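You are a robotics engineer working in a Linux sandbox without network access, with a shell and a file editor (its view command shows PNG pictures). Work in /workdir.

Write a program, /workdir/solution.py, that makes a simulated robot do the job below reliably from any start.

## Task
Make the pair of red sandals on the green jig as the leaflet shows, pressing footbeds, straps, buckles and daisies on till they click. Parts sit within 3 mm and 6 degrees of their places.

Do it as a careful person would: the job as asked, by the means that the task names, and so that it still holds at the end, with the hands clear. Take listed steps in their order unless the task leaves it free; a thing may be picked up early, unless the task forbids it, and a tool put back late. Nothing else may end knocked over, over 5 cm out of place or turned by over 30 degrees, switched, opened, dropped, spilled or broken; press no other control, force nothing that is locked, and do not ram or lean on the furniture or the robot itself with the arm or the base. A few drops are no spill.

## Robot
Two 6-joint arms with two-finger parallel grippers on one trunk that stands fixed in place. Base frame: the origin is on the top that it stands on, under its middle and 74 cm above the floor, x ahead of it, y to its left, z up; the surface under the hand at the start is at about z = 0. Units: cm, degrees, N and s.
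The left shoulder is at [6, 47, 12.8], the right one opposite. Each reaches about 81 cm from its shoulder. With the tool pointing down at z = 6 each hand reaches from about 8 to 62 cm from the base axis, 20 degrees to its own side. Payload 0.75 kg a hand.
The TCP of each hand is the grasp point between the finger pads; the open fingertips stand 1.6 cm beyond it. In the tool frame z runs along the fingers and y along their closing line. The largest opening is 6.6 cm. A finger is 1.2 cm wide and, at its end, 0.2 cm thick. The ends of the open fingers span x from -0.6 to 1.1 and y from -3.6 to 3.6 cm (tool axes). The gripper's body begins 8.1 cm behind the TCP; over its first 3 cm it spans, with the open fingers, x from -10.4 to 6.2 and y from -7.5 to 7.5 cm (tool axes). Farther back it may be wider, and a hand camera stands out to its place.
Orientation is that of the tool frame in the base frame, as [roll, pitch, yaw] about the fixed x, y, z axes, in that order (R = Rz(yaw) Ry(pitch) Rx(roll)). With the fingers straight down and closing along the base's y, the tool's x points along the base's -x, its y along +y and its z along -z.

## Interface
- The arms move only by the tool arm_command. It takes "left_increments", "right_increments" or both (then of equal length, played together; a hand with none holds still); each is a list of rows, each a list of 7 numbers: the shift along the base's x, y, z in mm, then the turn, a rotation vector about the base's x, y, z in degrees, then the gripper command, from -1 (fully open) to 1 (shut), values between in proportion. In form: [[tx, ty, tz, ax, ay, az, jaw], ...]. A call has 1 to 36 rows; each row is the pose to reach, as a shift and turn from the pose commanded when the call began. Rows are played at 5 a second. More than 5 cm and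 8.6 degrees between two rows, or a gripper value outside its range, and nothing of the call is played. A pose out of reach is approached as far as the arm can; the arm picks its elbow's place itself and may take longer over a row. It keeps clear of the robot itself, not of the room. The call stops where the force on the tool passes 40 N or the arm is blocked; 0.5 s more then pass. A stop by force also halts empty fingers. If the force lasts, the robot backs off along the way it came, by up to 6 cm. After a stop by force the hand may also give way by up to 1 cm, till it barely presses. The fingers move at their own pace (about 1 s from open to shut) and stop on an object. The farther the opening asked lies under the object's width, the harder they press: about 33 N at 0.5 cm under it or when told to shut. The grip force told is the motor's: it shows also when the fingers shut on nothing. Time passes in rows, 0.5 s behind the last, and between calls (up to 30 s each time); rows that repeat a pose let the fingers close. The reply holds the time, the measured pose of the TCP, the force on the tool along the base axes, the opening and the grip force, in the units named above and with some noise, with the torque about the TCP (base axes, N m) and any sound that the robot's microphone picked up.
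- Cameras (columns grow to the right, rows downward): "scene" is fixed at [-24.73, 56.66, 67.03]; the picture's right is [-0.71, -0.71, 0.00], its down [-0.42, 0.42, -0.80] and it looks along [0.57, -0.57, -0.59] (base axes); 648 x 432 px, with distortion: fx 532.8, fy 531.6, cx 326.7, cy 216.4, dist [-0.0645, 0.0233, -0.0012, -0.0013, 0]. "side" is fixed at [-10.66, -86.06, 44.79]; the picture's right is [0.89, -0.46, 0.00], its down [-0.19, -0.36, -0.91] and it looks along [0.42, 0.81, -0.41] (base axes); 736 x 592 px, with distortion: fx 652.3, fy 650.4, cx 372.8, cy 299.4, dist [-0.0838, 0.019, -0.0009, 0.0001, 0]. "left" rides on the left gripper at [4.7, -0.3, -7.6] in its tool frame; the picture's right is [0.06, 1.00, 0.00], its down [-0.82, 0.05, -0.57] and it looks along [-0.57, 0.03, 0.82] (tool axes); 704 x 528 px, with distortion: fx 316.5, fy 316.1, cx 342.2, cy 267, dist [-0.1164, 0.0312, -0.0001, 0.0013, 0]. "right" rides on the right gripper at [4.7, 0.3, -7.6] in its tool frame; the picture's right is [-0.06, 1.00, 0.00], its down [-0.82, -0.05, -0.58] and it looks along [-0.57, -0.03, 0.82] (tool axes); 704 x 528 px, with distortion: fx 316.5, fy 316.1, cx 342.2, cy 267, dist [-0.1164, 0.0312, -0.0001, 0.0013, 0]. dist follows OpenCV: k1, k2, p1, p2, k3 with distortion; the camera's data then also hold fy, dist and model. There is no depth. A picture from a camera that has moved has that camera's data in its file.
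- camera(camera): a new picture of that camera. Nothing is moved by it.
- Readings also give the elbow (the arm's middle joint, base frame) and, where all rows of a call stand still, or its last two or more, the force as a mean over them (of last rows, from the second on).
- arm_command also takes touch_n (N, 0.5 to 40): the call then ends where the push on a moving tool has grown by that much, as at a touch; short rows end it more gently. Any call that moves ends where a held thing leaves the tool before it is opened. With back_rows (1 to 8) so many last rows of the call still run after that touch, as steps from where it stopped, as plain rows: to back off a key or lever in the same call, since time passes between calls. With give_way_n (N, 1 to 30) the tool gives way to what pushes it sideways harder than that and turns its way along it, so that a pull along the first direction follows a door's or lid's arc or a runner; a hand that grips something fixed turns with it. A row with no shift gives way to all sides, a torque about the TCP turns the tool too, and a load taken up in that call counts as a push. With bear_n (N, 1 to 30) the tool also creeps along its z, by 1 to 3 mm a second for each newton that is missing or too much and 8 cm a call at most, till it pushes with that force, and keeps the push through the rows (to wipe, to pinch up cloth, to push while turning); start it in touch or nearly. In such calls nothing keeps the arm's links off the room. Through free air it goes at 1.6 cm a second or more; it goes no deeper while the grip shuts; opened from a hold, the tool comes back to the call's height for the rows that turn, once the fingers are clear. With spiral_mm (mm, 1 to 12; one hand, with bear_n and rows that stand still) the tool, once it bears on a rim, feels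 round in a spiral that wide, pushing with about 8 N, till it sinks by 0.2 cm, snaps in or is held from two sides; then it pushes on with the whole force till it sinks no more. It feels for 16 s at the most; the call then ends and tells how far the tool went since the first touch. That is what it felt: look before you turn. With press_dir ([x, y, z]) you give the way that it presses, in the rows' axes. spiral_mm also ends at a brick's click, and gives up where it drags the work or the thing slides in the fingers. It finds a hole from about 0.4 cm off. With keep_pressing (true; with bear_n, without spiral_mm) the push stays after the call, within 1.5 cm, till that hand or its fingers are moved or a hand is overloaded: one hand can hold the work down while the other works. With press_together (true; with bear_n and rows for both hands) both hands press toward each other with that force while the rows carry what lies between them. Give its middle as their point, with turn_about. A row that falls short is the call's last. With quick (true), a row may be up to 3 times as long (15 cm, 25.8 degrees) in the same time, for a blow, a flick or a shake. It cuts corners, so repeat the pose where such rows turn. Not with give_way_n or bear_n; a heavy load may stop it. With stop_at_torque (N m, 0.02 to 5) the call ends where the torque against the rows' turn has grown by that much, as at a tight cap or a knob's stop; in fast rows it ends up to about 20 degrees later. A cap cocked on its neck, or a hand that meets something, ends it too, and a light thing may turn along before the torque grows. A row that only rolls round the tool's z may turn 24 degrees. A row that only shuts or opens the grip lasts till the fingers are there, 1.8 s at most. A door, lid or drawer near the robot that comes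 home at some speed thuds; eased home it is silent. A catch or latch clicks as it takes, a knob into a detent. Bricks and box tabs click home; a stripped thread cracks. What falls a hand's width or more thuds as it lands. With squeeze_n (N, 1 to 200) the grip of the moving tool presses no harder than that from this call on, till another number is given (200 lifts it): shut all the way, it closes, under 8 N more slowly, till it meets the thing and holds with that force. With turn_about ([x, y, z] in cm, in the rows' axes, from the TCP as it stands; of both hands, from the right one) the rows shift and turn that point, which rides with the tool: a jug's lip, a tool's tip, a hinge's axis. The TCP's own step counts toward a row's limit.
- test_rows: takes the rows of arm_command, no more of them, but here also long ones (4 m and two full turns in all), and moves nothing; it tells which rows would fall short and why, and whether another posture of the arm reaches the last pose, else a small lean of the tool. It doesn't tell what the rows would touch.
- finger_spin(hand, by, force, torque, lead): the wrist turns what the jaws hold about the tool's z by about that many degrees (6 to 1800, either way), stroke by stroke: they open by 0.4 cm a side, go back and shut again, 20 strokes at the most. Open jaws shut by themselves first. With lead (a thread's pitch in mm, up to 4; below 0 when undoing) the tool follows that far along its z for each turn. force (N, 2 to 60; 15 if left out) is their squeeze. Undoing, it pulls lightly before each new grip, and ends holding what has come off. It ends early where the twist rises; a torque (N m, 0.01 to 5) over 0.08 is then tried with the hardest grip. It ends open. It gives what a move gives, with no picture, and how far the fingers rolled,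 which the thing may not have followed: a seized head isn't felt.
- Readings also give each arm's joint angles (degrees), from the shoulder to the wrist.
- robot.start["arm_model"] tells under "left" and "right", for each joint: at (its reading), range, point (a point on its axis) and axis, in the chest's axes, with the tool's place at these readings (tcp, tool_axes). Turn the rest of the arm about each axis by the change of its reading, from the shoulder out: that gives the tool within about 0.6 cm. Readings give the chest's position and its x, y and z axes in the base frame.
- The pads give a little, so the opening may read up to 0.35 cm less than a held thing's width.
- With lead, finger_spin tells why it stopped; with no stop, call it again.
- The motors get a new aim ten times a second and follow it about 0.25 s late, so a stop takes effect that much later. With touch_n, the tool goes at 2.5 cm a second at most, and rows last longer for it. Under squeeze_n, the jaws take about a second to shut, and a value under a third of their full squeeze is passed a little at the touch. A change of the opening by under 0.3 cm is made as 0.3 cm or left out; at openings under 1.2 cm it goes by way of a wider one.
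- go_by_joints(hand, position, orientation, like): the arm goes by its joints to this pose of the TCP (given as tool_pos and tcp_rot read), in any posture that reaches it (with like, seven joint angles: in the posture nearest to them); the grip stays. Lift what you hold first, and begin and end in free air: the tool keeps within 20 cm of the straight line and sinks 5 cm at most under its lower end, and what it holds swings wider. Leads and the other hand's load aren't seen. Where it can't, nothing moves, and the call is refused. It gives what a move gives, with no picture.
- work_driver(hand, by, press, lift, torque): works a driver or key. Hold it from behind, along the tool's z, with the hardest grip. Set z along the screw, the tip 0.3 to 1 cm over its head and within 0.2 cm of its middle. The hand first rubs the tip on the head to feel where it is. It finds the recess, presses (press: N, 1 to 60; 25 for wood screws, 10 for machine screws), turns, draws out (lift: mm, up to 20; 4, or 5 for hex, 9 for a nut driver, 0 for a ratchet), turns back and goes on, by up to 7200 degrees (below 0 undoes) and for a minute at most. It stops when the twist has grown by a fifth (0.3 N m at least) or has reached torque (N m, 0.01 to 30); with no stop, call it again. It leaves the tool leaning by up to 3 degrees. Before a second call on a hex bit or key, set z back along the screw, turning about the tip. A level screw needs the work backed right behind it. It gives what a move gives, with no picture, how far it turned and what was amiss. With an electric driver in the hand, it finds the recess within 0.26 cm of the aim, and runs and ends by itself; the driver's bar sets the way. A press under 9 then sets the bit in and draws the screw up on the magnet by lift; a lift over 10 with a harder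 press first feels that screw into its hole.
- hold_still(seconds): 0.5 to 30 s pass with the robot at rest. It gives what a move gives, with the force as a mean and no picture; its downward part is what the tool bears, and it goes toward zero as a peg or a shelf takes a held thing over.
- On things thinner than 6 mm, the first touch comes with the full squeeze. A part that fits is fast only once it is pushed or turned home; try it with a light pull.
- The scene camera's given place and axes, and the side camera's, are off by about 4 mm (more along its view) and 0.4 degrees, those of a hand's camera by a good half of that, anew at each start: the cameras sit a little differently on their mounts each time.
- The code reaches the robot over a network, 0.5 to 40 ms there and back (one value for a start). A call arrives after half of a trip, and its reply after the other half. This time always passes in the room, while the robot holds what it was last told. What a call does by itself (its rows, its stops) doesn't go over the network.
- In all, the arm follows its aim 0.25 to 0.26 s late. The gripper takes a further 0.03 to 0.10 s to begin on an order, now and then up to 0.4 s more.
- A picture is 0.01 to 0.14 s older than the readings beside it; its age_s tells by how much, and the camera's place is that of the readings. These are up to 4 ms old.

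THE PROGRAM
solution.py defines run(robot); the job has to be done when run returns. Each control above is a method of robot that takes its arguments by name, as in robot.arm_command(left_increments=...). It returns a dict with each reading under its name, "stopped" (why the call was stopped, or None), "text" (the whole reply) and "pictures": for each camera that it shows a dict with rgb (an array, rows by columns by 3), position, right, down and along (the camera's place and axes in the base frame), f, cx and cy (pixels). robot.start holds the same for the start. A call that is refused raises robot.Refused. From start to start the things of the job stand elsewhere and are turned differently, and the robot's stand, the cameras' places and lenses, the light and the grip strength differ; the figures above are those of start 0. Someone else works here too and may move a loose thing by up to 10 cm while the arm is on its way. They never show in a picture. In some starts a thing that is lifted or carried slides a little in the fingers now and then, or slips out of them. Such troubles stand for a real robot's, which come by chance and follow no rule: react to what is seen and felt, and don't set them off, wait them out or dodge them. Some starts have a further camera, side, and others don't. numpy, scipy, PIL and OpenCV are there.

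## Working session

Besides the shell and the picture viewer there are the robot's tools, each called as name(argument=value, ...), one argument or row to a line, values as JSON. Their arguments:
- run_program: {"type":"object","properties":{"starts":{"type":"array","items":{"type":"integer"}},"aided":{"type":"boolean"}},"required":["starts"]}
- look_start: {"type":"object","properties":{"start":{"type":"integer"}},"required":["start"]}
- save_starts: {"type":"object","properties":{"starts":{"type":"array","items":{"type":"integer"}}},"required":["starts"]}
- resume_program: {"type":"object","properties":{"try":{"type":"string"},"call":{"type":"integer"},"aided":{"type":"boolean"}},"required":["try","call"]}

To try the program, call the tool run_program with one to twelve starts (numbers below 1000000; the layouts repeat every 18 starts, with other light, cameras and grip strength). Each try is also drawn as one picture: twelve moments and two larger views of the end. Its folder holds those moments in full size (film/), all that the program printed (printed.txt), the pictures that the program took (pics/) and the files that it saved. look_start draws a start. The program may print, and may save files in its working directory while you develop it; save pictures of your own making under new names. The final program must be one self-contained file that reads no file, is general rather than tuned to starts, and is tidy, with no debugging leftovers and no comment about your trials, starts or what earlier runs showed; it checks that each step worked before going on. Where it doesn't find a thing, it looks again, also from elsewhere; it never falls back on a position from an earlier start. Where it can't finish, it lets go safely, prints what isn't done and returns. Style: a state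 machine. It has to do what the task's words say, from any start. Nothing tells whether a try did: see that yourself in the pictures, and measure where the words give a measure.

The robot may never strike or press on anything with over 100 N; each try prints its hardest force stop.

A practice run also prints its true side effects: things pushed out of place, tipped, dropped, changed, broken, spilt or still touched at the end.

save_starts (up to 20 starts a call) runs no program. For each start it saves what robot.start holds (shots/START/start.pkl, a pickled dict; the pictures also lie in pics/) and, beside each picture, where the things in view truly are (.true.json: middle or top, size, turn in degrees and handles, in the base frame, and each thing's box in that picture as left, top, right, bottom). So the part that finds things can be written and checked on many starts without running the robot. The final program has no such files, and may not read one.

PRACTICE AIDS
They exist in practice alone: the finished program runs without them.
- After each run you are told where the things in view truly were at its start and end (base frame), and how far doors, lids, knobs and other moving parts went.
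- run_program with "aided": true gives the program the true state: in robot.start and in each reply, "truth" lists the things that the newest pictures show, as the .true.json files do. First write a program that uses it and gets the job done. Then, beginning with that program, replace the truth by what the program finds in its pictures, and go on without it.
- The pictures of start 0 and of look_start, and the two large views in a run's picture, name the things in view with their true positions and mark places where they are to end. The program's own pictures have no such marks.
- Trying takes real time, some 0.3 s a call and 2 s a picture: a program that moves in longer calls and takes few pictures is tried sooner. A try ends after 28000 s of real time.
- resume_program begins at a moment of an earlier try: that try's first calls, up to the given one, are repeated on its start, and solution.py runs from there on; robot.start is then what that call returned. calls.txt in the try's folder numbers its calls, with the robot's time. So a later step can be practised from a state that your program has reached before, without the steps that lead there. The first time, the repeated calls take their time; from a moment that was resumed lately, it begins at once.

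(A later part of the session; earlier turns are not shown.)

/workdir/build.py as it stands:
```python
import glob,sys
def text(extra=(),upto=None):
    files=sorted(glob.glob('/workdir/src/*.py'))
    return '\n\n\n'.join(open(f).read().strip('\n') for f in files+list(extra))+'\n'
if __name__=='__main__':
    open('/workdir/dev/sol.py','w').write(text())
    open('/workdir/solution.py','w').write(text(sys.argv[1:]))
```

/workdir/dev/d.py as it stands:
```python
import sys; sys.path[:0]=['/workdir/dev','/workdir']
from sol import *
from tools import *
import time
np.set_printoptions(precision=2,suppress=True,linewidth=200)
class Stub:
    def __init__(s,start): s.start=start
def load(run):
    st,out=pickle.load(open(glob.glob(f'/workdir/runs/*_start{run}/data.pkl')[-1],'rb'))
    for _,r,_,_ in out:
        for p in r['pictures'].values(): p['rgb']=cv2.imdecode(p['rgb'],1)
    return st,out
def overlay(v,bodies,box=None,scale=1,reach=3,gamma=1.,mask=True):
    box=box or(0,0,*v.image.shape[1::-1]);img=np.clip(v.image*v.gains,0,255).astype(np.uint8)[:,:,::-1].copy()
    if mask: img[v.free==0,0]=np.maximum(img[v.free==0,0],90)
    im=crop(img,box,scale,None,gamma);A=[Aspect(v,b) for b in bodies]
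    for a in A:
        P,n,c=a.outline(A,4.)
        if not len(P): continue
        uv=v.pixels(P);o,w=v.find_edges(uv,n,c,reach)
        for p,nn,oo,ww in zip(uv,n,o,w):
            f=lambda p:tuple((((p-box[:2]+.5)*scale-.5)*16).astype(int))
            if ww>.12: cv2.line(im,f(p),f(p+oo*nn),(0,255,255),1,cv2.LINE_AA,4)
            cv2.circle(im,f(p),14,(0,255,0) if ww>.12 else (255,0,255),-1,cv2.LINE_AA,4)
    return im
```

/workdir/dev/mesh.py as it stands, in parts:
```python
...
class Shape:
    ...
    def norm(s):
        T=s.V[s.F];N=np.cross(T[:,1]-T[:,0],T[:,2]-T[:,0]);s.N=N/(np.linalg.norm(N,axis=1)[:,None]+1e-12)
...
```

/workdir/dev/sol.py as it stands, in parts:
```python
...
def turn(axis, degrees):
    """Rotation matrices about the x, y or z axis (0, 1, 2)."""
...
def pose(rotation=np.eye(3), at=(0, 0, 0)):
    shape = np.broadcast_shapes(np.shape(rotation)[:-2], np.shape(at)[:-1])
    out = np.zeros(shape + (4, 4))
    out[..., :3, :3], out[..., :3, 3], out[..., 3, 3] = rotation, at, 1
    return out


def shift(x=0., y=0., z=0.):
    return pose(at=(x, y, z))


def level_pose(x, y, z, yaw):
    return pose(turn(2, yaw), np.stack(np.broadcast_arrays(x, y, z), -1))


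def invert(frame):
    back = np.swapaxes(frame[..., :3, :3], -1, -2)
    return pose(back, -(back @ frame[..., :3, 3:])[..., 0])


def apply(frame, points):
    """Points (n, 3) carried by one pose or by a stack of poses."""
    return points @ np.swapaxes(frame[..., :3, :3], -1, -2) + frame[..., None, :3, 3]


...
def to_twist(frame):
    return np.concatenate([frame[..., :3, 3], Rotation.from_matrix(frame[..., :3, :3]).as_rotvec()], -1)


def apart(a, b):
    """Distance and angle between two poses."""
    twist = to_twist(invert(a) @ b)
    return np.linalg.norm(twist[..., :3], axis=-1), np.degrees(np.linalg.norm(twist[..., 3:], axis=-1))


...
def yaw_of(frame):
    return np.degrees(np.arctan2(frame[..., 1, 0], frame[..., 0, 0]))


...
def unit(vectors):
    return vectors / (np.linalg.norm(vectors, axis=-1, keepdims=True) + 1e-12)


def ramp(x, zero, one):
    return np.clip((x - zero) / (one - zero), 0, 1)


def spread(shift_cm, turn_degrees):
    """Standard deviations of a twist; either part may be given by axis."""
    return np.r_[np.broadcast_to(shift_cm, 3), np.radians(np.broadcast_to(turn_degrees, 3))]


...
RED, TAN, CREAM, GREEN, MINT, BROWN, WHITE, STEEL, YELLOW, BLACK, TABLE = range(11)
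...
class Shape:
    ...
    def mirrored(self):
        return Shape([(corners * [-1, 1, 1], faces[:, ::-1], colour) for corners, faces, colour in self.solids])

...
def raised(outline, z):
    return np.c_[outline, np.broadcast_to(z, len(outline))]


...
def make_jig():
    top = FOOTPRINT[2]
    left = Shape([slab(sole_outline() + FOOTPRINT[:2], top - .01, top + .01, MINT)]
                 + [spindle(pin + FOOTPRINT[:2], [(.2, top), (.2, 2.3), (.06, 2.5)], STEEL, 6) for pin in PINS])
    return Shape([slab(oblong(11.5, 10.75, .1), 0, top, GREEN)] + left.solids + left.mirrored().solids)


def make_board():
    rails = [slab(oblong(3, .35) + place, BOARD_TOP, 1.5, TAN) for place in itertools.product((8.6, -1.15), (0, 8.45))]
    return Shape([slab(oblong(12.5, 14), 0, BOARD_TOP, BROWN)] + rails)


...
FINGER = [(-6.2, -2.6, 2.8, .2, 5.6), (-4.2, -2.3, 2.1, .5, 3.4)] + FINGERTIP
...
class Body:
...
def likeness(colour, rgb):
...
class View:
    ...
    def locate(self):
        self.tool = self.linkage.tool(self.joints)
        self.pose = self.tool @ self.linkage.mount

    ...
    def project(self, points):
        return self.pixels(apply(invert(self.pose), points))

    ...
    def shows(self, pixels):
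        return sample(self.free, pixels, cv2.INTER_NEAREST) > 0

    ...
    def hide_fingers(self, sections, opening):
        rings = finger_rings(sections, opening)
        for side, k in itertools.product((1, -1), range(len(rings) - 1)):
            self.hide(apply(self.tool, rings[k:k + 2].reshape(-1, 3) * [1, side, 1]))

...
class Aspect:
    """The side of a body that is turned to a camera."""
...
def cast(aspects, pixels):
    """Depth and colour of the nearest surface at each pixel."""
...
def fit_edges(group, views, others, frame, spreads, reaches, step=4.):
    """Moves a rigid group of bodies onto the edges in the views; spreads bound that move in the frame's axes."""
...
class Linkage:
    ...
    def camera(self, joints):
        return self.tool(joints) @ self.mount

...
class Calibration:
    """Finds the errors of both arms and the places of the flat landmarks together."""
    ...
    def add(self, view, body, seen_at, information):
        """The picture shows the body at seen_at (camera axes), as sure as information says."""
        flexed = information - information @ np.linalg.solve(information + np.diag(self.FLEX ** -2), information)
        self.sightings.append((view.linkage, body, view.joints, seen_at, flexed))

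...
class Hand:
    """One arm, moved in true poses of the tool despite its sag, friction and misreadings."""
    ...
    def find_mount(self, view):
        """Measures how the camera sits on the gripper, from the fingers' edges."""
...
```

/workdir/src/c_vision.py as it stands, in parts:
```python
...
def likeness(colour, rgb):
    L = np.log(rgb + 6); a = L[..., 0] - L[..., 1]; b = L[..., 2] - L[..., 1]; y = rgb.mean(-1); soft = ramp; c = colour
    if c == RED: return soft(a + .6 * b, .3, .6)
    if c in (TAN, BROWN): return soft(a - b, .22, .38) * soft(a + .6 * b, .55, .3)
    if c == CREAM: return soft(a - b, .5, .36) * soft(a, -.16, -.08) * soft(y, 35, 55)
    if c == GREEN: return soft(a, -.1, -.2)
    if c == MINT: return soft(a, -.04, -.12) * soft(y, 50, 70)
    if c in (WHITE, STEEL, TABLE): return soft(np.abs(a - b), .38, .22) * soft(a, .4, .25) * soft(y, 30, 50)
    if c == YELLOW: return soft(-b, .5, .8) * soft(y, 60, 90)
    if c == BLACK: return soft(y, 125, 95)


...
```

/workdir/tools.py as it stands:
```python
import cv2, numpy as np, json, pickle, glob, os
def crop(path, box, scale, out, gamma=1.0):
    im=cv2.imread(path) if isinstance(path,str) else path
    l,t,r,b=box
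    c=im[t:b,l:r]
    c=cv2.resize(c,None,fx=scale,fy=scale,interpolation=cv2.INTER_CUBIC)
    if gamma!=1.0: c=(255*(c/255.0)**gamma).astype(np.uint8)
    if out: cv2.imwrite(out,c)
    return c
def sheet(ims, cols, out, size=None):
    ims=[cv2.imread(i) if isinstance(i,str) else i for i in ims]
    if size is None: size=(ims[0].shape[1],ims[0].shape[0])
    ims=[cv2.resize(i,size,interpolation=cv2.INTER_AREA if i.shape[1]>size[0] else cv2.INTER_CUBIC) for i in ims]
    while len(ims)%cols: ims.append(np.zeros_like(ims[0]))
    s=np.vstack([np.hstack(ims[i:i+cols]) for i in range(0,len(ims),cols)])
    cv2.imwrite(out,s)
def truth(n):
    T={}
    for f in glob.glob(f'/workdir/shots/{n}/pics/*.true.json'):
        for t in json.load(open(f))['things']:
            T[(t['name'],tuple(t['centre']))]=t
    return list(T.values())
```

run_program(
  starts=[126,127,128,132,133,135,137,138,139],
  aided=true,
)

```text
start 126: the program ran to its end; ended at 87 s after 80 calls; force stops 0; side effects: none; picture: runs/011_start126/film.png
truly, at the start (base frame, cm): sandal jig middle [35.5, -5.0, 1.3], turned -90.0 degrees; left child outsole middle [40.2, 14.0, 2.3], turned -90.0 degrees; right child outsole middle [40.2, -24.0, 2.3], turned -90.0 degrees; left child footbed middle [42.2, 24.4, 2.4], turned -78.0 degrees; heel strap middle [25.3, 15.4, 3.1], turned 5.0 degrees; left instep strap middle [27.1, 23.7, 1.9], turned 22.0 degrees; buckle middle [23.2, 10.1, 1.2], turned -27.0 degrees; left toe strap middle [28.6, 35.8, 1.3], turned -175.0 degrees; daisy button middle [40.9, 34.6, 1.3], turned -117.0 degrees; right child footbed middle [40.2, -33.7, 2.4], turned -90.0 degrees; heel strap middle [26.7, -24.7, 3.1], turned 87.0 degrees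; right instep strap middle [25.0, -33.0, 1.9], turned 18.0 degrees; buckle middle [45.9, -42.1, 1.2], turned -173.0 degrees; right toe strap middle [21.4, -43.9, 1.3], turned -116.0 degrees; daisy button middle [34.8, -43.0, 1.3], turned 73.0 degrees; right sandal board middle [36.0, -32.5, 0.8], turned -90.0 degrees
truly, at the end (base frame, cm): sandal jig middle [35.5, -5.0, 1.3], turned -90.0 degrees; left child outsole middle [40.2, 14.0, 2.3], turned -90.0 degrees; right child outsole middle [40.2, -24.0, 2.3], turned -90.0 degrees; left child footbed middle [42.2, 24.4, 2.4], turned -78.0 degrees; heel strap middle [25.3, 15.4, 3.1], turned 5.0 degrees; left instep strap middle [27.1, 23.7, 1.9], turned 22.0 degrees; buckle middle [23.2, 10.1, 1.2], turned -27.0 degrees; left toe strap middle [28.6, 35.8, 1.3], turned -175.0 degrees; daisy button middle [40.9, 34.6, 1.3], turned -117.0 degrees; right child footbed middle [40.2, -33.7, 2.4], turned -90.0 degrees; heel strap middle [26.7, -24.7, 3.1], turned 87.0 degrees; right instep strap middle [25.0, -33.0, 1.9], turned 18.0 degrees; buckle middle [45.9, -42.1, 1.2], turned -173.0 degrees; right toe strap middle [21.4, -43.9, 1.3], turned -116.0 degrees; daisy button middle [34.8, -43.0, 1.3], turned 73.0 degrees; right sandal board middle [36.0, -32.5, 0.8], turned -90.0 degrees

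start 127: the program ran to its end; ended at 87 s after 80 calls; force stops 0; side effects: none; picture: runs/011_start127/film.png
truly, at the start (base frame, cm): sandal jig middle [35.4, 0.0, 1.3], turned -90.0 degrees; left child outsole middle [39.9, 20.1, 2.3], turned -90.0 degrees; right child outsole middle [40.2, -19.0, 2.3], turned -90.0 degrees; left child footbed middle [39.9, 29.8, 2.4], turned -90.0 degrees; heel strap middle [25.9, 20.1, 3.1], turned -90.0 degrees; left instep strap middle [26.7, 29.0, 1.9], turned -123.0 degrees; buckle middle [33.2, 38.1, 1.2], turned -90.0 degrees; left toe strap middle [39.7, 37.6, 1.6], turned 83.0 degrees; daisy button middle [22.5, 39.2, 1.3], turned 175.0 degrees; right child footbed middle [37.4, -32.0, 2.3], turned -44.0 degrees; heel strap middle [26.2, -19.0, 3.1], turned -90.0 degrees; right instep strap middle [26.5, -27.5, 3.4], turned -90.0 degrees; right toe strap middle [13.7, -29.3, 0.8], turned 45.0 degrees; daisy button middle [48.2, -38.3, 1.3], turned -48.0 degrees; left sandal board middle [35.7, 28.6, 0.8], turned -90.0 degrees; right sandal board middle [36.0, -27.5, 0.8], turned -90.0 degrees
truly, at the end (base frame, cm): sandal jig middle [35.4, 0.0, 1.3], turned -90.0 degrees; left child outsole middle [39.9, 20.1, 2.3], turned -90.0 degrees; right child outsole middle [40.2, -19.0, 2.3], turned -90.0 degrees; left child footbed middle [39.9, 29.8, 2.4], turned -90.0 degrees; heel strap middle [25.9, 20.1, 3.1], turned -90.0 degrees; left instep strap middle [26.7, 29.0, 1.9], turned -123.0 degrees; buckle middle [33.2, 38.1, 1.2], turned -90.0 degrees; left toe strap middle [39.7, 37.6, 1.6], turned 83.0 degrees; daisy button middle [22.5, 39.2, 1.3], turned 175.0 degrees; right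 child footbed middle [37.4, -32.0, 2.3], turned -44.0 degrees; heel strap middle [26.2, -19.0, 3.1], turned -90.0 degrees; right instep strap middle [26.5, -27.5, 3.4], turned -90.0 degrees; right toe strap middle [13.7, -29.3, 0.8], turned 45.0 degrees; daisy button middle [48.2, -38.3, 1.3], turned -48.0 degrees; left sandal board middle [35.7, 28.6, 0.8], turned -90.0 degrees; right sandal board middle [36.0, -27.5, 0.8], turned -90.0 degrees

start 128: the program ran to its end; ended at 89 s after 80 calls; force stops 0; side effects: none; picture: runs/011_start128/film.png
truly, at the start (base frame, cm): sandal jig middle [30.4, 5.0, 1.3], turned -90.0 degrees; left child outsole middle [35.2, 24.0, 2.3], turned -90.0 degrees; right child outsole middle [35.2, -14.0, 2.3], turned -90.0 degrees; left child footbed middle [35.2, 33.7, 2.4], turned -90.0 degrees; heel strap middle [21.5, 23.7, 3.1], turned 107.0 degrees; left instep strap middle [20.6, 29.4, 1.9], turned -19.0 degrees; buckle middle [18.7, 37.8, 1.2], turned -94.0 degrees; left toe strap middle [22.0, 46.1, 1.3], turned -132.0 degrees; daisy button middle [33.2, 43.2, 1.3], turned 102.0 degrees; right child footbed middle [35.2, -23.7, 2.4], turned -90.0 degrees; heel strap middle [19.4, -12.1, 3.1], turned -171.0 degrees; right instep strap middle [21.9, -19.5, 1.9], turned 91.0 degrees; buckle middle [39.7, -35.3, 1.1], turned 56.0 degrees; right toe strap middle [0.4, -24.3, 0.8], turned -89.0 degrees; daisy button middle [44.0, -31.1, 1.3], turned -107.0 degrees; right sandal board middle [31.0, -22.5, 0.8], turned -90.0 degrees
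truly, at the end (base frame, cm): sandal jig middle [30.4, 5.0, 1.3], turned -90.0 degrees; left child outsole middle [35.2, 24.0, 2.3], turned -90.0 degrees; right child outsole middle [35.2, -14.0, 2.3], turned -90.0 degrees; left child footbed middle [35.2, 33.7, 2.4], turned -90.0 degrees; heel strap middle [21.5, 23.7, 3.1], turned 107.0 degrees; left instep strap middle [20.6, 29.4, 1.9], turned -19.0 degrees; buckle middle [18.7, 37.8, 1.2], turned -94.0 degrees; left toe strap middle [22.0, 46.1, 1.3], turned -132.0 degrees; daisy button middle [33.2, 43.2, 1.3], turned 102.0 degrees; right child footbed middle [35.2, -23.7, 2.4], turned -90.0 degrees; heel strap middle [19.4, -12.1, 3.1], turned -171.0 degrees; right instep strap middle [21.9, -19.5, 1.9], turned 91.0 degrees; buckle middle [39.7, -35.3, 1.1], turned 56.0 degrees; right toe strap middle [0.4, -24.3, 0.8], turned -89.0 degrees; daisy button middle [44.0, -31.1, 1.3], turned -107.0 degrees; left sandal board middle [31.0, 32.5, 0.8], turned -90.0 degrees

start 132: the program ran to its end; ended at 87 s after 80 calls; force stops 0; side effects: none; picture: runs/011_start132/film.png
truly, at the start (base frame, cm): sandal jig middle [35.5, -5.0, 1.3], turned -90.0 degrees; left child outsole middle [40.0, 12.1, 2.3], turned -93.0 degrees; right child outsole middle [40.2, -24.0, 2.3], turned -90.0 degrees; left child footbed middle [39.2, 24.6, 2.4], turned -92.0 degrees; heel strap middle [24.8, 15.5, 3.1], turned -92.0 degrees; left instep strap middle [27.2, 24.0, 1.9], turned -112.0 degrees; buckle middle [47.0, 31.1, 1.2], turned 27.0 degrees; left toe strap middle [25.8, 32.8, 2.9], turned -92.0 degrees; daisy button middle [47.1, 36.1, 1.0], turned -29.0 degrees; right child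 footbed middle [39.0, -33.0, 2.4], turned 101.0 degrees; heel strap middle [26.2, -24.0, 3.1], turned -90.0 degrees; right instep strap middle [25.0, -32.2, 1.9], turned -56.0 degrees; buckle middle [33.5, -42.0, 1.2], turned -90.0 degrees; right toe strap middle [20.1, -41.9, 1.3], turned 178.0 degrees; daisy button middle [48.9, -44.0, 1.3], turned -103.0 degrees; left sandal board middle [35.0, 23.6, 0.8], turned -92.0 degrees
truly, at the end (base frame, cm): sandal jig middle [35.5, -5.0, 1.3], turned -90.0 degrees; left child outsole middle [40.0, 12.1, 2.3], turned -93.0 degrees; right child outsole middle [40.2, -24.0, 2.3], turned -90.0 degrees; left child footbed middle [39.2, 24.6, 2.4], turned -92.0 degrees; heel strap middle [24.8, 15.5, 3.1], turned -92.0 degrees; left instep strap middle [27.2, 24.0, 1.9], turned -112.0 degrees; buckle middle [47.0, 31.1, 1.2], turned 27.0 degrees; left toe strap middle [25.8, 32.8, 2.9], turned -92.0 degrees; daisy button middle [47.1, 36.1, 1.0], turned -29.0 degrees; right child footbed middle [39.0, -33.0, 2.4], turned 101.0 degrees; heel strap middle [26.2, -24.0, 3.1], turned -90.0 degrees; right instep strap middle [25.0, -32.2, 1.9], turned -56.0 degrees; buckle middle [33.5, -42.0, 1.2], turned -90.0 degrees; right toe strap middle [20.1, -41.9, 1.3], turned 178.0 degrees; daisy button middle [48.9, -44.0, 1.3], turned -103.0 degrees; right sandal board middle [36.0, -32.5, 0.8], turned -90.0 degrees

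start 133: the program ran to its end; ended at 86 s after 80 calls; force stops 0; side effects: none; picture: runs/011_start133/film.png
truly, at the start (base frame, cm): sandal jig middle [35.4, 0.0, 1.3], turned -90.0 degrees; left child outsole middle [40.2, 17.9, 2.3], turned -89.0 degrees; right child outsole middle [40.2, -19.0, 2.3], turned -90.0 degrees; left child footbed middle [40.0, 27.6, 2.4], turned -89.0 degrees; heel strap middle [26.2, 17.7, 3.1], turned -89.0 degrees; left instep strap middle [25.9, 24.7, 1.9], turned 53.0 degrees; buckle middle [43.7, 34.2, 1.2], turned 134.0 degrees; left toe strap middle [22.3, 34.3, 1.5], turned 172.0 degrees; daisy button middle [40.7, 39.7, 0.9], turned 14.0 degrees; right child footbed middle [40.2, -28.7, 2.4], turned -90.0 degrees; heel strap middle [23.3, -16.7, 2.7], turned 66.0 degrees; right instep strap middle [26.5, -27.5, 3.4], turned -90.0 degrees; buckle middle [41.1, -36.1, 1.2], turned 19.0 degrees; right toe strap middle [16.8, -32.3, 0.8], turned 76.0 degrees; daisy button middle [51.2, -35.5, 1.0], turned 85.0 degrees; left sandal board middle [35.8, 26.4, 0.8], turned -89.0 degrees
truly, at the end (base frame, cm): sandal jig middle [35.4, 0.0, 1.3], turned -90.0 degrees; left child outsole middle [40.2, 17.9, 2.3], turned -89.0 degrees; right child outsole middle [40.2, -19.0, 2.3], turned -90.0 degrees; left child footbed middle [40.0, 27.6, 2.4], turned -89.0 degrees; heel strap middle [26.2, 17.7, 3.1], turned -89.0 degrees; left instep strap middle [25.9, 24.7, 1.9], turned 53.0 degrees; buckle middle [43.7, 34.2, 1.2], turned 134.0 degrees; left toe strap middle [22.3, 34.3, 1.5], turned 172.0 degrees; daisy button middle [40.7, 39.7, 0.9], turned 14.0 degrees; right child footbed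 middle [40.2, -28.7, 2.4], turned -90.0 degrees; heel strap middle [23.3, -16.7, 2.7], turned 66.0 degrees; right instep strap middle [26.5, -27.5, 3.4], turned -90.0 degrees; buckle middle [41.1, -36.1, 1.2], turned 19.0 degrees; right toe strap middle [16.8, -32.3, 0.8], turned 76.0 degrees; daisy button middle [51.2, -35.5, 1.0], turned 85.0 degrees; right sandal board middle [36.0, -27.5, 0.8], turned -90.0 degrees

start 135: the program ran to its end; ended at 88 s after 80 calls; force stops 0; side effects: none; picture: runs/011_start135/film.png
truly, at the start (base frame, cm): sandal jig middle [30.4, 5.0, 1.3], turned -90.0 degrees; left child outsole middle [35.2, 24.0, 2.3], turned -90.0 degrees; right child outsole middle [35.2, -14.0, 2.3], turned -90.0 degrees; left child footbed middle [36.2, 35.7, 2.4], turned 99.0 degrees; heel strap middle [21.2, 24.0, 3.1], turned -90.0 degrees; left instep strap middle [21.5, 32.5, 3.4], turned -90.0 degrees; buckle middle [17.6, 39.0, 1.2], turned -50.0 degrees; left toe strap middle [35.8, 46.4, 1.3], turned 131.0 degrees; daisy button middle [40.5, 43.5, 1.3], turned 129.0 degrees; right child footbed middle [35.2, -23.7, 2.4], turned -90.0 degrees; heel strap middle [21.2, -14.0, 3.1], turned -90.0 degrees; right instep strap middle [21.5, -22.5, 3.4], turned -90.0 degrees; buckle middle [42.0, -31.8, 1.2], turned -48.0 degrees; right toe strap middle [17.0, -33.4, 1.1], turned -62.0 degrees; daisy button middle [17.9, -20.5, 1.3], turned 76.0 degrees; left sandal board middle [31.0, 32.5, 0.8], turned -90.0 degrees
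truly, at the end (base frame, cm): sandal jig middle [30.4, 5.0, 1.3], turned -90.0 degrees; left child outsole middle [35.2, 24.0, 2.3], turned -90.0 degrees; right child outsole middle [35.2, -14.0, 2.3], turned -90.0 degrees; left child footbed middle [36.2, 35.7, 2.4], turned 99.0 degrees; heel strap middle [21.2, 24.0, 3.1], turned -90.0 degrees; left instep strap middle [21.5, 32.5, 3.4], turned -90.0 degrees; buckle middle [17.6, 39.0, 1.2], turned -50.0 degrees; left toe strap middle [35.8, 46.4, 1.3], turned 131.0 degrees; daisy button middle [40.5, 43.5, 1.3], turned 129.0 degrees; right child footbed middle [35.2, -23.7, 2.4], turned -90.0 degrees; heel strap middle [21.2, -14.0, 3.1], turned -90.0 degrees; right instep strap middle [21.5, -22.5, 3.4], turned -90.0 degrees; buckle middle [42.0, -31.8, 1.2], turned -48.0 degrees; right toe strap middle [17.0, -33.4, 1.1], turned -62.0 degrees; daisy button middle [17.9, -20.5, 1.3], turned 76.0 degrees; left sandal board middle [31.0, 32.5, 0.8], turned -90.0 degrees

start 137: the program ran to its end; ended at 86 s after 80 calls; force stops 0; side effects: none; picture: runs/011_start137/film.png
truly, at the start (base frame, cm): sandal jig middle [30.4, 5.0, 1.3], turned -90.0 degrees; left child outsole middle [34.8, 24.5, 2.3], turned -91.0 degrees; right child outsole middle [35.2, -14.0, 2.3], turned -90.0 degrees; left child footbed middle [34.9, 34.2, 2.4], turned -91.0 degrees; heel strap middle [20.8, 24.7, 3.1], turned -91.0 degrees; left instep strap middle [21.2, 33.2, 3.4], turned -91.0 degrees; buckle middle [28.0, 46.0, 1.0], turned -92.0 degrees; left toe strap middle [37.7, 41.4, 1.6], turned -40.0 degrees; daisy button middle [43.9, 44.6, 1.3], turned 115.0 degrees; right child footbed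 middle [35.2, -23.7, 2.4], turned -90.0 degrees; heel strap middle [21.2, -14.0, 3.1], turned -90.0 degrees; right instep strap middle [22.2, -21.1, 1.9], turned -42.0 degrees; buckle middle [30.0, -35.7, 0.9], turned 13.0 degrees; right toe strap middle [9.7, -29.5, 0.8], turned 103.0 degrees; daisy button middle [36.2, -36.0, 0.5], turned 83.0 degrees; left sandal board middle [30.7, 33.0, 0.8], turned -91.0 degrees
truly, at the end (base frame, cm): sandal jig middle [30.4, 5.0, 1.3], turned -90.0 degrees; left child outsole middle [34.8, 24.5, 2.3], turned -91.0 degrees; right child outsole middle [35.2, -14.0, 2.3], turned -90.0 degrees; left child footbed middle [34.9, 34.2, 2.4], turned -91.0 degrees; heel strap middle [20.8, 24.7, 3.1], turned -91.0 degrees; left instep strap middle [21.2, 33.2, 3.4], turned -91.0 degrees; buckle middle [28.0, 46.0, 1.0], turned -92.0 degrees; left toe strap middle [37.7, 41.4, 1.6], turned -40.0 degrees; daisy button middle [43.9, 44.6, 1.3], turned 115.0 degrees; right child footbed middle [35.2, -23.7, 2.4], turned -90.0 degrees; heel strap middle [21.2, -14.0, 3.1], turned -90.0 degrees; right instep strap middle [22.2, -21.1, 1.9], turned -42.0 degrees; buckle middle [30.0, -35.7, 0.9], turned 13.0 degrees; right toe strap middle [9.7, -29.5, 0.8], turned 103.0 degrees; daisy button middle [36.2, -36.0, 0.5], turned 83.0 degrees; left sandal board middle [30.7, 33.0, 0.8], turned -91.0 degrees

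start 138: the program ran to its end; ended at 86 s after 80 calls; force stops 0; side effects: none; picture: runs/011_start138/film.png
truly, at the start (base frame, cm): sandal jig middle [31.8, -6.1, 1.3], turned 173.0 degrees; left child outsole middle [40.2, 14.0, 2.3], turned -90.0 degrees; right child outsole middle [40.2, -24.0, 2.3], turned -90.0 degrees; left child footbed middle [40.2, 23.7, 2.4], turned -90.0 degrees; heel strap middle [26.7, 9.6, 2.9], turned -109.0 degrees; left instep strap middle [26.5, 22.5, 3.4], turned -90.0 degrees; buckle middle [22.5, 34.9, 1.2], turned 104.0 degrees; left toe strap middle [28.0, 31.9, 1.6], turned -33.0 degrees; daisy button middle [22.5, 25.8, 1.3], turned -47.0 degrees; right child footbed middle [40.2, -33.7, 2.4], turned -90.0 degrees; heel strap middle [26.2, -24.0, 3.1], turned -90.0 degrees; right instep strap middle [26.5, -32.5, 3.4], turned -90.0 degrees; buckle middle [41.0, -42.2, 1.2], turned -46.0 degrees; right toe strap middle [6.8, -32.2, 0.8], turned -124.0 degrees; daisy button middle [22.4, -45.7, 0.9], turned -65.0 degrees; left sandal board middle [36.0, 22.5, 0.8], turned -90.0 degrees
truly, at the end (base frame, cm): sandal jig middle [31.8, -6.1, 1.3], turned 173.0 degrees; left child outsole middle [40.2, 14.0, 2.3], turned -90.0 degrees; right child outsole middle [40.2, -24.0, 2.3], turned -90.0 degrees; left child footbed middle [40.2, 23.7, 2.4], turned -90.0 degrees; heel strap middle [26.7, 9.6, 2.9], turned -109.0 degrees; left instep strap middle [26.5, 22.5, 3.4], turned -90.0 degrees; buckle middle [22.5, 34.9, 1.2], turned 104.0 degrees; left toe strap middle [28.0, 31.9, 1.6], turned -33.0 degrees; daisy button middle [22.5, 25.8, 1.3], turned -47.0 degrees; right child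 footbed middle [40.2, -33.7, 2.4], turned -90.0 degrees; heel strap middle [26.2, -24.0, 3.1], turned -90.0 degrees; right instep strap middle [26.5, -32.5, 3.4], turned -90.0 degrees; buckle middle [41.0, -42.2, 1.2], turned -46.0 degrees; right toe strap middle [6.8, -32.2, 0.8], turned -124.0 degrees; daisy button middle [22.4, -45.7, 0.9], turned -65.0 degrees; right sandal board middle [36.0, -32.5, 0.8], turned -90.0 degrees

start 139: the program ran to its end; ended at 87 s after 80 calls; force stops 0; side effects: none; picture: runs/011_start139/film.png
truly, at the start (base frame, cm): sandal jig middle [30.4, 5.0, 1.3], turned -90.0 degrees; left child outsole middle [35.2, 24.0, 2.3], turned -90.0 degrees; right child outsole middle [35.2, -16.2, 2.3], turned -91.0 degrees; left child footbed middle [35.2, 33.7, 2.4], turned -90.0 degrees; heel strap middle [20.8, 21.9, 3.1], turned 13.0 degrees; left instep strap middle [21.5, 32.5, 3.4], turned -90.0 degrees; buckle middle [25.0, 44.9, 1.2], turned -152.0 degrees; left toe strap middle [42.0, 40.0, 1.6], turned 178.0 degrees; daisy button middle [17.3, 42.9, 1.3], turned -165.0 degrees; right child footbed middle [35.1, -25.9, 2.4], turned -91.0 degrees; heel strap middle [20.9, -13.6, 3.1], turned 114.0 degrees; right instep strap middle [21.4, -24.5, 3.4], turned -91.0 degrees; buckle middle [40.0, -35.2, 1.2], turned -74.0 degrees; right toe strap middle [16.3, -26.7, 1.4], turned -97.0 degrees; daisy button middle [32.9, -34.4, 1.3], turned 51.0 degrees; left sandal board middle [31.0, 32.5, 0.8], turned -90.0 degrees
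truly, at the end (base frame, cm): sandal jig middle [30.4, 5.0, 1.3], turned -90.0 degrees; left child outsole middle [35.2, 24.0, 2.3], turned -90.0 degrees; right child outsole middle [35.2, -16.2, 2.3], turned -91.0 degrees; left child footbed middle [35.2, 33.7, 2.4], turned -90.0 degrees; heel strap middle [20.8, 21.9, 3.1], turned 13.0 degrees; left instep strap middle [21.5, 32.5, 3.4], turned -90.0 degrees; buckle middle [25.0, 44.9, 1.2], turned -152.0 degrees; left toe strap middle [42.0, 40.0, 1.6], turned 178.0 degrees; daisy button middle [17.3, 42.9, 1.3], turned -165.0 degrees; right child footbed middle [35.1, -25.9, 2.4], turned -91.0 degrees; heel strap middle [20.9, -13.6, 3.1], turned 114.0 degrees; right instep strap middle [21.4, -24.5, 3.4], turned -91.0 degrees; buckle middle [40.0, -35.2, 1.2], turned -74.0 degrees; right toe strap middle [16.3, -26.7, 1.4], turned -97.0 degrees; daisy button middle [32.9, -34.4, 1.3], turned 51.0 degrees; left sandal board middle [31.0, 32.5, 0.8], turned -90.0 degrees
```

```bash
cd /workdir; ls runs | tail -9 | tr '\n' ' '; cat runs/01*/printed.txt | head
```

```text
011_start126 011_start127 011_start128 011_start132 011_start133 011_start135 011_start137 011_start138 011_start139 [[0.12, 0.08, 0.11], [0.06, 0.06, 0.01], [0.13, 0.09, 0.08], [0.11, 0.13, 0.15], [0.15, 0.17, 0.14], [0.18, 0.1, 0.08]] 108.4 0.9658319690000001 ['stopped', 'text', 'taken', 'truth']
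```

```bash
cd /workdir
cat > src/g_search.py <<'E'
# ---------------------------------------------------------------- searching

def evidence(view, points, colours, others):
    """For each colour, how much better it explains the picture at these points than the known things do."""
    pixels = view.project(points)
    rgb, shown = view.colours(pixels), view.shows(pixels)
    known = cast([Aspect(view, body) for body in others], pixels[shown])[1]
    explained = np.zeros(len(known))
    for colour in np.unique(known):
        explained[known == colour] = likeness(colour, rgb[shown][known == colour])
    out = np.zeros(points.shape[:-1] + (len(colours),), np.float32)
    out[shown] = np.transpose([likeness(colour, rgb[shown]) - explained for colour in colours])
    return out, shown


def level_grid(xs, ys, z):
    return np.stack(np.broadcast_arrays(xs[:, None], ys, z), -1)


def sees(view, point, lowest=.55):
    ray = view.pose[:3, 3] - point
    return ray[2] > lowest * np.linalg.norm(ray) and view.shows(view.project(point[None])[None])[0, 0]


def best_views(views, point, count):
    """The nearest views of a point, chosen to look from different sides."""
    left, chosen = [view for view in views if sees(view, point)], []
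    while left and len(chosen) < count:
        def cost(view):
            ray = view.pose[:3, 3] - point
            repeats = sum(ramp(unit(ray) @ unit(other.pose[:3, 3] - point), .92, 1) for other in chosen)
            return np.linalg.norm(ray) * (1 + .5 * repeats)
        chosen.append(min(left, key=cost))
        left.remove(chosen[-1])
    return chosen


def seeds(colour, size, heights, views, others, area, count):
    """Places in the area where the views agree on unexplained patches of a colour."""
    cell = np.clip(size / 8, .3, 1)
    xs, ys = np.arange(*area[0], cell), np.arange(*area[1], cell)
    layers = []
    for z in heights:
        grid, total, weight = level_grid(xs, ys, z), 0, .5
        for view in views:
            pixels = view.project(grid)
            near = view.shows(pixels) * ramp(unit(view.pose[:3, 3] - grid)[..., 2], .45, .7)
            total, weight = total + near * likeness(colour, view.colours(pixels)), weight + near
        layers.append(ramp(total / weight, .25, .6))
    found = np.max(layers, 0)
    for body in others:
        dots, faces = body.shape.dots(.25)
        cells = ((apply(body.pose, dots[body.shape.colours[faces] == colour])[:, :2] - (xs[0], ys[0])) / cell).round()
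        taken = np.zeros(found.shape, bool)
        taken[tuple(cells[((cells >= 0) & (cells < found.shape)).all(1)].astype(int).T)] = True
        found[ndimage.binary_dilation(taken, np.ones((3, 3)))] = 0
    found = ndimage.gaussian_filter(found, size / 3 / cell, mode='constant')
    floor, places = max(.2 * found.max(), .003), []
    while found.max() > floor and len(places) < count:
        i, j = np.unravel_index(found.argmax(), found.shape)
        places.append(np.array([xs[i], ys[j]]))
        found[np.hypot(xs[:, None] - xs[i], ys - ys[j]) < .9 * size] = 0
    return places


def silhouettes(shape, poses, view, centre, cell, half, colours):
    """The shape at each pose as the view would see it on the level plane through the centre."""
    dots, faces = shape.dots(round(cell / 1.7, 2))
    eye, side = view.pose[:3, 3], 2 * half + 1
    towards = ((invert(poses) @ np.r_[eye, 1])[:, :3] - shape.middle) @ shape.normals[faces].T > 0
    rays = (apply(poses, dots) - eye).astype(np.float32)
    cells = (eye[:2] - centre[:2] + rays[..., :2] * (centre[2] - eye[2]) / rays[..., 2:]) / cell + half + .5
    which, dot = np.nonzero(towards & ((cells >= 0) & (cells < side)).all(-1))
    labels = np.full((len(poses), side, side), -1, np.int8)
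    labels[(which, *cells[which, dot].astype(int).T)] = shape.colours[faces[dot]]
    return (labels[:, None] == np.reshape(colours, (-1, 1, 1))).reshape(len(poses), -1).astype(np.float32)


def guesses(shape, rotations, place, floors, views, others, count):
    """Poses near a place, resting on one of the floors, whose silhouettes explain the views best."""
    cell, half, travel = max(.12, shape.radius / 15), 19, 10
    colours = np.unique(shape.colours)
    rotations, floors = np.tile(rotations, (len(floors), 1, 1)), np.repeat(floors, len(rotations))
    heights = floors - ((shape.corners - shape.middle) @ rotations[:, 2].T).min(0)
    poses = pose(rotations, raised(np.tile(place, (len(heights), 1)), heights)) @ shift(*-shape.middle)
    centre = np.r_[place, heights.min()]
    steps = cell * np.arange(-half - travel, half + travel + 1)
    grid = level_grid(place[0] + steps, place[1] + steps, centre[2])
    near = [body for body in others if np.linalg.norm(body.middle - centre) < body.shape.radius + steps[-1] + 4]
    scores = np.zeros(((2 * travel + 1) ** 2, len(poses)))
    for view in views:
        windows = np.lib.stride_tricks.sliding_window_view(evidence(view, grid, colours, near)[0],
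                                                           (2 * half + 1,) * 2, (0, 1))
        scores += windows.reshape(len(scores), -1) @ silhouettes(shape, poses, view, centre, cell, half, colours).T
    poses[:, :2, 3] += cell * (np.transpose(np.divmod(scores.argmax(0), 2 * travel + 1)) - travel)
    scores, chosen = scores.max(0) * cell ** 2 / max(1, len(views)), []
    for k in np.argsort(-scores):
        distance, angle = apart(np.array([p for _, p in chosen] + [poses[k]]), poses[k])
        if len(chosen) < count and scores[k] > 0 and ((angle > 28) | (distance > .5 * shape.radius))[:-1].all():
            chosen.append((scores[k], poses[k]))
    return chosen
E
python build.py; cat > dev/f1.py <<'E'
from d import *
JIG=make_jig();BOARD=make_board()
YAWS=turn(2,np.arange(0,360,10))
def sight(cal,v,body,others,reaches,sp):
    f=fit_edges([body],[v],others,v.pose,sp,reaches,6.)
    if f.count>12 and f.share>.5: cal.add(v,body,invert(v.pose)@f.carry@body.pose,f.information)
    return f
def spot(shape,colour,rots,v,others,area):
    out=[]
    for p in seeds(colour,shape.radius,[1.],[v],[],area,2):
        for s,T in guesses(shape,rots,p,[0],[v],others,3):
            b=Body(shape,T);f=fit_edges([b],[v],others,v.pose,spread(1.5,4),(28,20,12,8,5,3),6.);out.append((f.share*f.count,f,T))
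    _,f,T=max(out,key=lambda o:o[0]);print('   spot',[(round(o[1].share,2),o[1].count) for o in out])
    return f.carry@T,f
def survey(n):
    st,out=load(n);cal=Calibration();marks=[];V=[]
    for name in('left','right'):
        h=Hand(Stub(st),name);ok=h.find_mount(h.view(st['pictures'][name]))
        W=[h.view(r['pictures'][name]) for hh,r,_,_ in out if hh==name]
        for v in W: v.hide_fingers(FINGER,6.6)
        def solve():
            cal.solve()
            for v in V+W: v.locate()
        v=W[0];T,f=spot(JIG,GREEN,YAWS,v,[],((15,50),(-20,20)))
        if not marks: marks.append(Body(JIG,level_pose(*T[:2,3],0,yaw_of(T))))
        cal.add(v,marks[0],invert(v.pose)@T,f.information);solve()
        for v in W[1:4]: sight(cal,v,marks[0],[],(24,16,10,6,3),spread(1,2));solve()
        v=W[-1];T,f=spot(BOARD,BROWN,turn(2,np.arange(-120,-59,10)),v,[],((15,50),sorted((h.side*10,h.side*50))))
        sh=BOARD if h.side>0 else BOARD.mirrored()
        marks.append(Body(sh,level_pose(*T[:2,3],0,yaw_of(T))));cal.add(v,marks[-1],invert(v.pose)@T,f.information);solve()
        for v in W[-2:3:-1]: sight(cal,v,marks[-1],marks,(24,16,10,6,3),spread(1,2));solve()
        V+=W
    for reaches in((10,6,3),(4,2)):
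        cal.sightings=[]
        fs=[sight(cal,v,m,marks,reaches,spread(.3,.6)) for v in V for m in marks]
        cal.solve()
        for v in V: v.locate()
    res=np.array([to_twist(invert(s[0].camera(s[2]))@s[1].pose@invert(s[3])) for s in cal.sightings]);chi=np.array([r@s[4]@r for r,s in zip(res,cal.sightings)])
    truth={}
    for _,r,_,_ in out:
        for t in r['truth']: truth[t['name'],t['centre'][1]>0]=t
    print(n,len(cal.sightings),'chi',np.percentile(chi,[50,90,100]).round(1),'share',np.percentile([f.share for f in fs if f.count>12],[10,50]),[(m.pose[:2,3].round(1),yaw_of(m.pose).round()) for m in marks])
    return V,marks,list(truth.values())
RUNS=(126,127,128,132,133,135,137,138,139)
if __name__=='__main__':
    for n in RUNS:
        t=time.time();r=survey(n);print(time.time()-t)
        pickle.dump(r,open(f'/workdir/tmp/s{n}.pkl','wb'))
E
cd dev; python f1.py
```

```text
Traceback (most recent call last):
  File "/workdir/dev/f1.py", line 47, in <module>
    t=time.time();r=survey(n);print(time.time()-t)
                    ~~~~~~^^^
  File "/workdir/dev/f1.py", line 24, in survey
    v=W[0];T,f=spot(JIG,GREEN,YAWS,v,[],((15,50),(-20,20)))
               ~~~~^^^^^^^^^^^^^^^^^^^^^^^^^^^^^^^^^^^^^^^^
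  File "/workdir/dev/f1.py", line 13, in spot
    _,f,T=max(out,key=lambda o:o[0]);print('   spot',[(round(o[1].share,2),o[1].count) for o in out])
          ~~~^^^^^^^^^^^^^^^^^^^^^^^
ValueError: max() iterable argument is empty
```

```bash
cd /workdir; sed -i 's/    if c in (WHITE, STEEL, TABLE): return/    if c == TABLE: return soft(a, -.2, -.1) * soft(a - b, .3, .15) * soft(y, 40, 70)\n    if c in (WHITE, STEEL): return/' src/c_vision.py; python build.py; cd dev; python f1.py
```

```text
   spot [(np.float64(0.45), 248), (np.float64(0.95), 246), (np.float64(0.35), 247), (np.float64(0.45), 247), (np.float64(0.95), 246), (np.float64(0.35), 246)]
   spot [(np.float64(0.6), 177), (np.float64(0.15), 182), (np.float64(0.08), 212), (np.float64(0.6), 177), (np.float64(0.12), 184), (np.float64(0.09), 209)]
   spot [(np.float64(0.97), 259), (np.float64(0.41), 253), (np.float64(0.14), 254), (np.float64(0.41), 253), (np.float64(0.97), 259), (np.float64(0.12), 252)]
   spot [(np.float64(0.58), 190), (np.float64(0.08), 142), (np.float64(0.12), 157), (np.float64(0.57), 190), (np.float64(0.08), 144), (np.float64(0.07), 168)]
126 46 chi [ 1.2  5.3 10.6] share [0.47 0.67] [(array([35.5, -5.4]), np.float64(-91.0)), (array([36.3, 22.3]), np.float64(-90.0)), (array([ 35.8, -33. ]), np.float64(-91.0))]
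3.9172892570495605
   spot [(np.float64(0.41), 262), (np.float64(0.96), 259), (np.float64(0.32), 268), (np.float64(0.41), 261), (np.float64(0.96), 259), (np.float64(0.28), 261)]
   spot [(np.float64(0.49), 211), (np.float64(0.1), 211), (np.float64(0.08), 184), (np.float64(0.49), 211), (np.float64(0.07), 169), (np.float64(0.08), 190)]
   spot [(np.float64(0.46), 259), (np.float64(0.24), 267), (np.float64(0.97), 257), (np.float64(0.2), 263), (np.float64(0.24), 267), (np.float64(0.46), 260)]
   spot [(np.float64(0.51), 193), (np.float64(0.1), 123), (np.float64(0.09), 148), (np.float64(0.53), 192), (np.float64(0.14), 129), (np.float64(0.08), 153)]
127 48 chi [ 1.8  6.  27.5] share [0.47 0.67] [(array([34.8,  0.6]), np.float64(-89.0)), (array([34.7, 29.3]), np.float64(-89.0)), (array([ 35.7, -27.1]), np.float64(-89.0))]
3.189439058303833
   spot [(np.float64(0.44), 222), (np.float64(0.95), 228), (np.float64(0.4), 227), (np.float64(0.95), 228), (np.float64(0.44), 222), (np.float64(0.18), 232)]
   spot [(np.float64(0.08), 126), (np.float64(0.39), 153), (np.float64(0.08), 128), (np.float64(0.18), 142)]
   spot [(np.float64(0.41), 212), (np.float64(0.95), 218), (np.float64(0.41), 191), (np.float64(0.96), 218), (np.float64(0.41), 208), (np.float64(0.4), 193)]
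   spot [(np.float64(0.46), 192), (np.float64(0.08), 169), (np.float64(0.05), 199), (np.float64(0.08), 172), (np.float64(0.45), 192)]
128 48 chi [ 1.2  4.8 14.8] share [0.49 0.66] [(array([30.6,  4.9]), np.float64(-90.0)), (array([31.3, 32.5]), np.float64(-90.0)), (array([ 30.9, -22.8]), np.float64(-90.0))]
3.4115090370178223
   spot [(np.float64(0.41), 206), (np.float64(0.94), 245), (np.float64(0.32), 236), (np.float64(0.93), 245), (np.float64(0.4), 206), (np.float64(0.39), 190)]
   spot [(np.float64(0.52), 187), (np.float64(0.06), 212), (np.float64(0.52), 187), (np.float64(0.05), 204), (np.float64(0.09), 220)]
   spot [(np.float64(0.39), 242), (np.float64(0.96), 243), (np.float64(0.22), 222), (np.float64(0.4), 239), (np.float64(0.96), 245), (np.float64(0.18), 243)]
   spot [(np.float64(0.57), 186), (np.float64(0.07), 144), (np.float64(0.06), 163), (np.float64(0.49), 144), (np.float64(0.08), 142), (np.float64(0.09), 160)]
132 45 chi [1.2 4.1 8.7] share [0.4  0.69] [(array([35.5, -4.8]), np.float64(-90.0)), (array([35. , 23.9]), np.float64(-92.0)), (array([ 36.1, -32.4]), np.float64(-90.0))]
3.5513956546783447
   spot [(np.float64(0.44), 258), (np.float64(0.95), 256), (np.float64(0.25), 261), (np.float64(0.95), 256), (np.float64(0.42), 261), (np.float64(0.25), 258)]
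   spot [(np.float64(0.53), 194), (np.float64(0.11), 162), (np.float64(0.08), 155), (np.float64(0.53), 194), (np.float64(0.08), 212), (np.float64(0.07), 188)]
   spot [(np.float64(0.43), 263), (np.float64(0.97), 262), (np.float64(0.2), 264), (np.float64(0.43), 262), (np.float64(0.11), 272), (np.float64(0.97), 261)]
   spot [(np.float64(0.55), 197), (np.float64(0.12), 134), (np.float64(0.09), 162), (np.float64(0.55), 197), (np.float64(0.1), 183), (np.float64(0.06), 199)]
133 51 chi [0.9 2.9 8.5] share [0.51 0.7 ] [(array([35.5, -0.2]), np.float64(-90.0)), (array([36. , 26.3]), np.float64(-89.0)), (array([ 35.9, -27.8]), np.float64(-90.0))]
3.8554582595825195
   spot [(np.float64(0.95), 213), (np.float64(0.43), 212), (np.float64(0.37), 223), (np.float64(0.95), 213), (np.float64(0.43), 212), (np.float64(0.38), 220)]
   spot [(np.float64(0.47), 152), (np.float64(0.07), 120), (np.float64(0.09), 187), (np.float64(0.47), 152), (np.float64(0.09), 121), (np.float64(0.04), 176)]
   spot [(np.float64(0.46), 250), (np.float64(0.95), 255), (np.float64(0.38), 263), (np.float64(0.46), 254), (np.float64(0.95), 255), (np.float64(0.36), 266)]
   spot [(np.float64(0.51), 182), (np.float64(0.12), 163), (np.float64(0.05), 198), (np.float64(0.51), 182), (np.float64(0.1), 164), (np.float64(0.06), 193)]
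135 48 chi [1.  3.1 6.9] share [0.49 0.67] [(array([31.4,  5.2]), np.float64(-90.0)), (array([31.9, 32.8]), np.float64(-90.0)), (array([ 32.1, -22.4]), np.float64(-90.0))]
4.042474031448364
   spot [(np.float64(0.96), 226), (np.float64(0.43), 219), (np.float64(0.14), 228), (np.float64(0.43), 220), (np.float64(0.96), 226), (np.float64(0.4), 229)]
   spot [(np.float64(0.16), 126), (np.float64(0.09), 96), (np.float64(0.1), 80), (np.float64(0.17), 128), (np.float64(0.02), 82)]
   spot [(np.float64(0.44), 251), (np.float64(0.96), 254), (np.float64(0.4), 241), (np.float64(0.44), 251), (np.float64(0.96), 255), (np.float64(0.39), 245)]
   spot [(np.float64(0.13), 189), (np.float64(0.21), 190)]
137 22 chi [1.3 3.2 4. ] share [0.04 0.28] [(array([30.9,  5.2]), np.float64(-90.0)), (array([31.6, 40.5]), np.float64(-83.0)), (array([ 31.7, -22.5]), np.float64(-90.0))]
3.833677291870117
   spot [(np.float64(0.95), 206), (np.float64(0.26), 211), (np.float64(0.42), 202), (np.float64(0.94), 206), (np.float64(0.4), 203), (np.float64(0.31), 212)]
   spot [(np.float64(0.62), 169), (np.float64(0.08), 182), (np.float64(0.07), 209), (np.float64(0.62), 169), (np.float64(0.06), 183), (np.float64(0.06), 207)]
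   spot [(np.float64(0.39), 225), (np.float64(0.37), 227), (np.float64(0.41), 241), (np.float64(0.37), 228), (np.float64(0.39), 226), (np.float64(0.41), 241)]
   spot [(np.float64(0.06), 126), (np.float64(0.23), 116), (np.float64(0.11), 129), (np.float64(0.08), 198), (np.float64(0.06), 188), (np.float64(0.08), 152)]
138 17 chi [2.1 5.1 7.2] share [0.   0.05] [(array([31.1, -6.8]), np.float64(172.0)), (array([35.5, 22. ]), np.float64(-91.0)), (array([17.3, -6.7]), np.float64(-64.0))]
3.8002142906188965
   spot [(np.float64(0.38), 227), (np.float64(0.37), 216), (np.float64(0.37), 220), (np.float64(0.96), 221), (np.float64(0.32), 219), (np.float64(0.23), 214)]
   spot [(np.float64(0.42), 151), (np.float64(0.12), 119), (np.float64(0.08), 149), (np.float64(0.41), 150), (np.float64(0.1), 117), (np.float64(0.06), 174)]
   spot [(np.float64(0.47), 253), (np.float64(0.96), 252), (np.float64(0.4), 255), (np.float64(0.46), 254), (np.float64(0.96), 252), (np.float64(0.39), 255)]
   spot [(np.float64(0.51), 180), (np.float64(0.1), 163), (np.float64(0.07), 186), (np.float64(0.23), 196), (np.float64(0.08), 183), (np.float64(0.08), 202)]
139 51 chi [0.9 3.9 5.8] share [0.51 0.68] [(array([30.7,  5. ]), np.float64(-90.0)), (array([31.4, 32.6]), np.float64(-90.0)), (array([ 30.9, -24.9]), np.float64(-91.0))]
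3.0109446048736572
```

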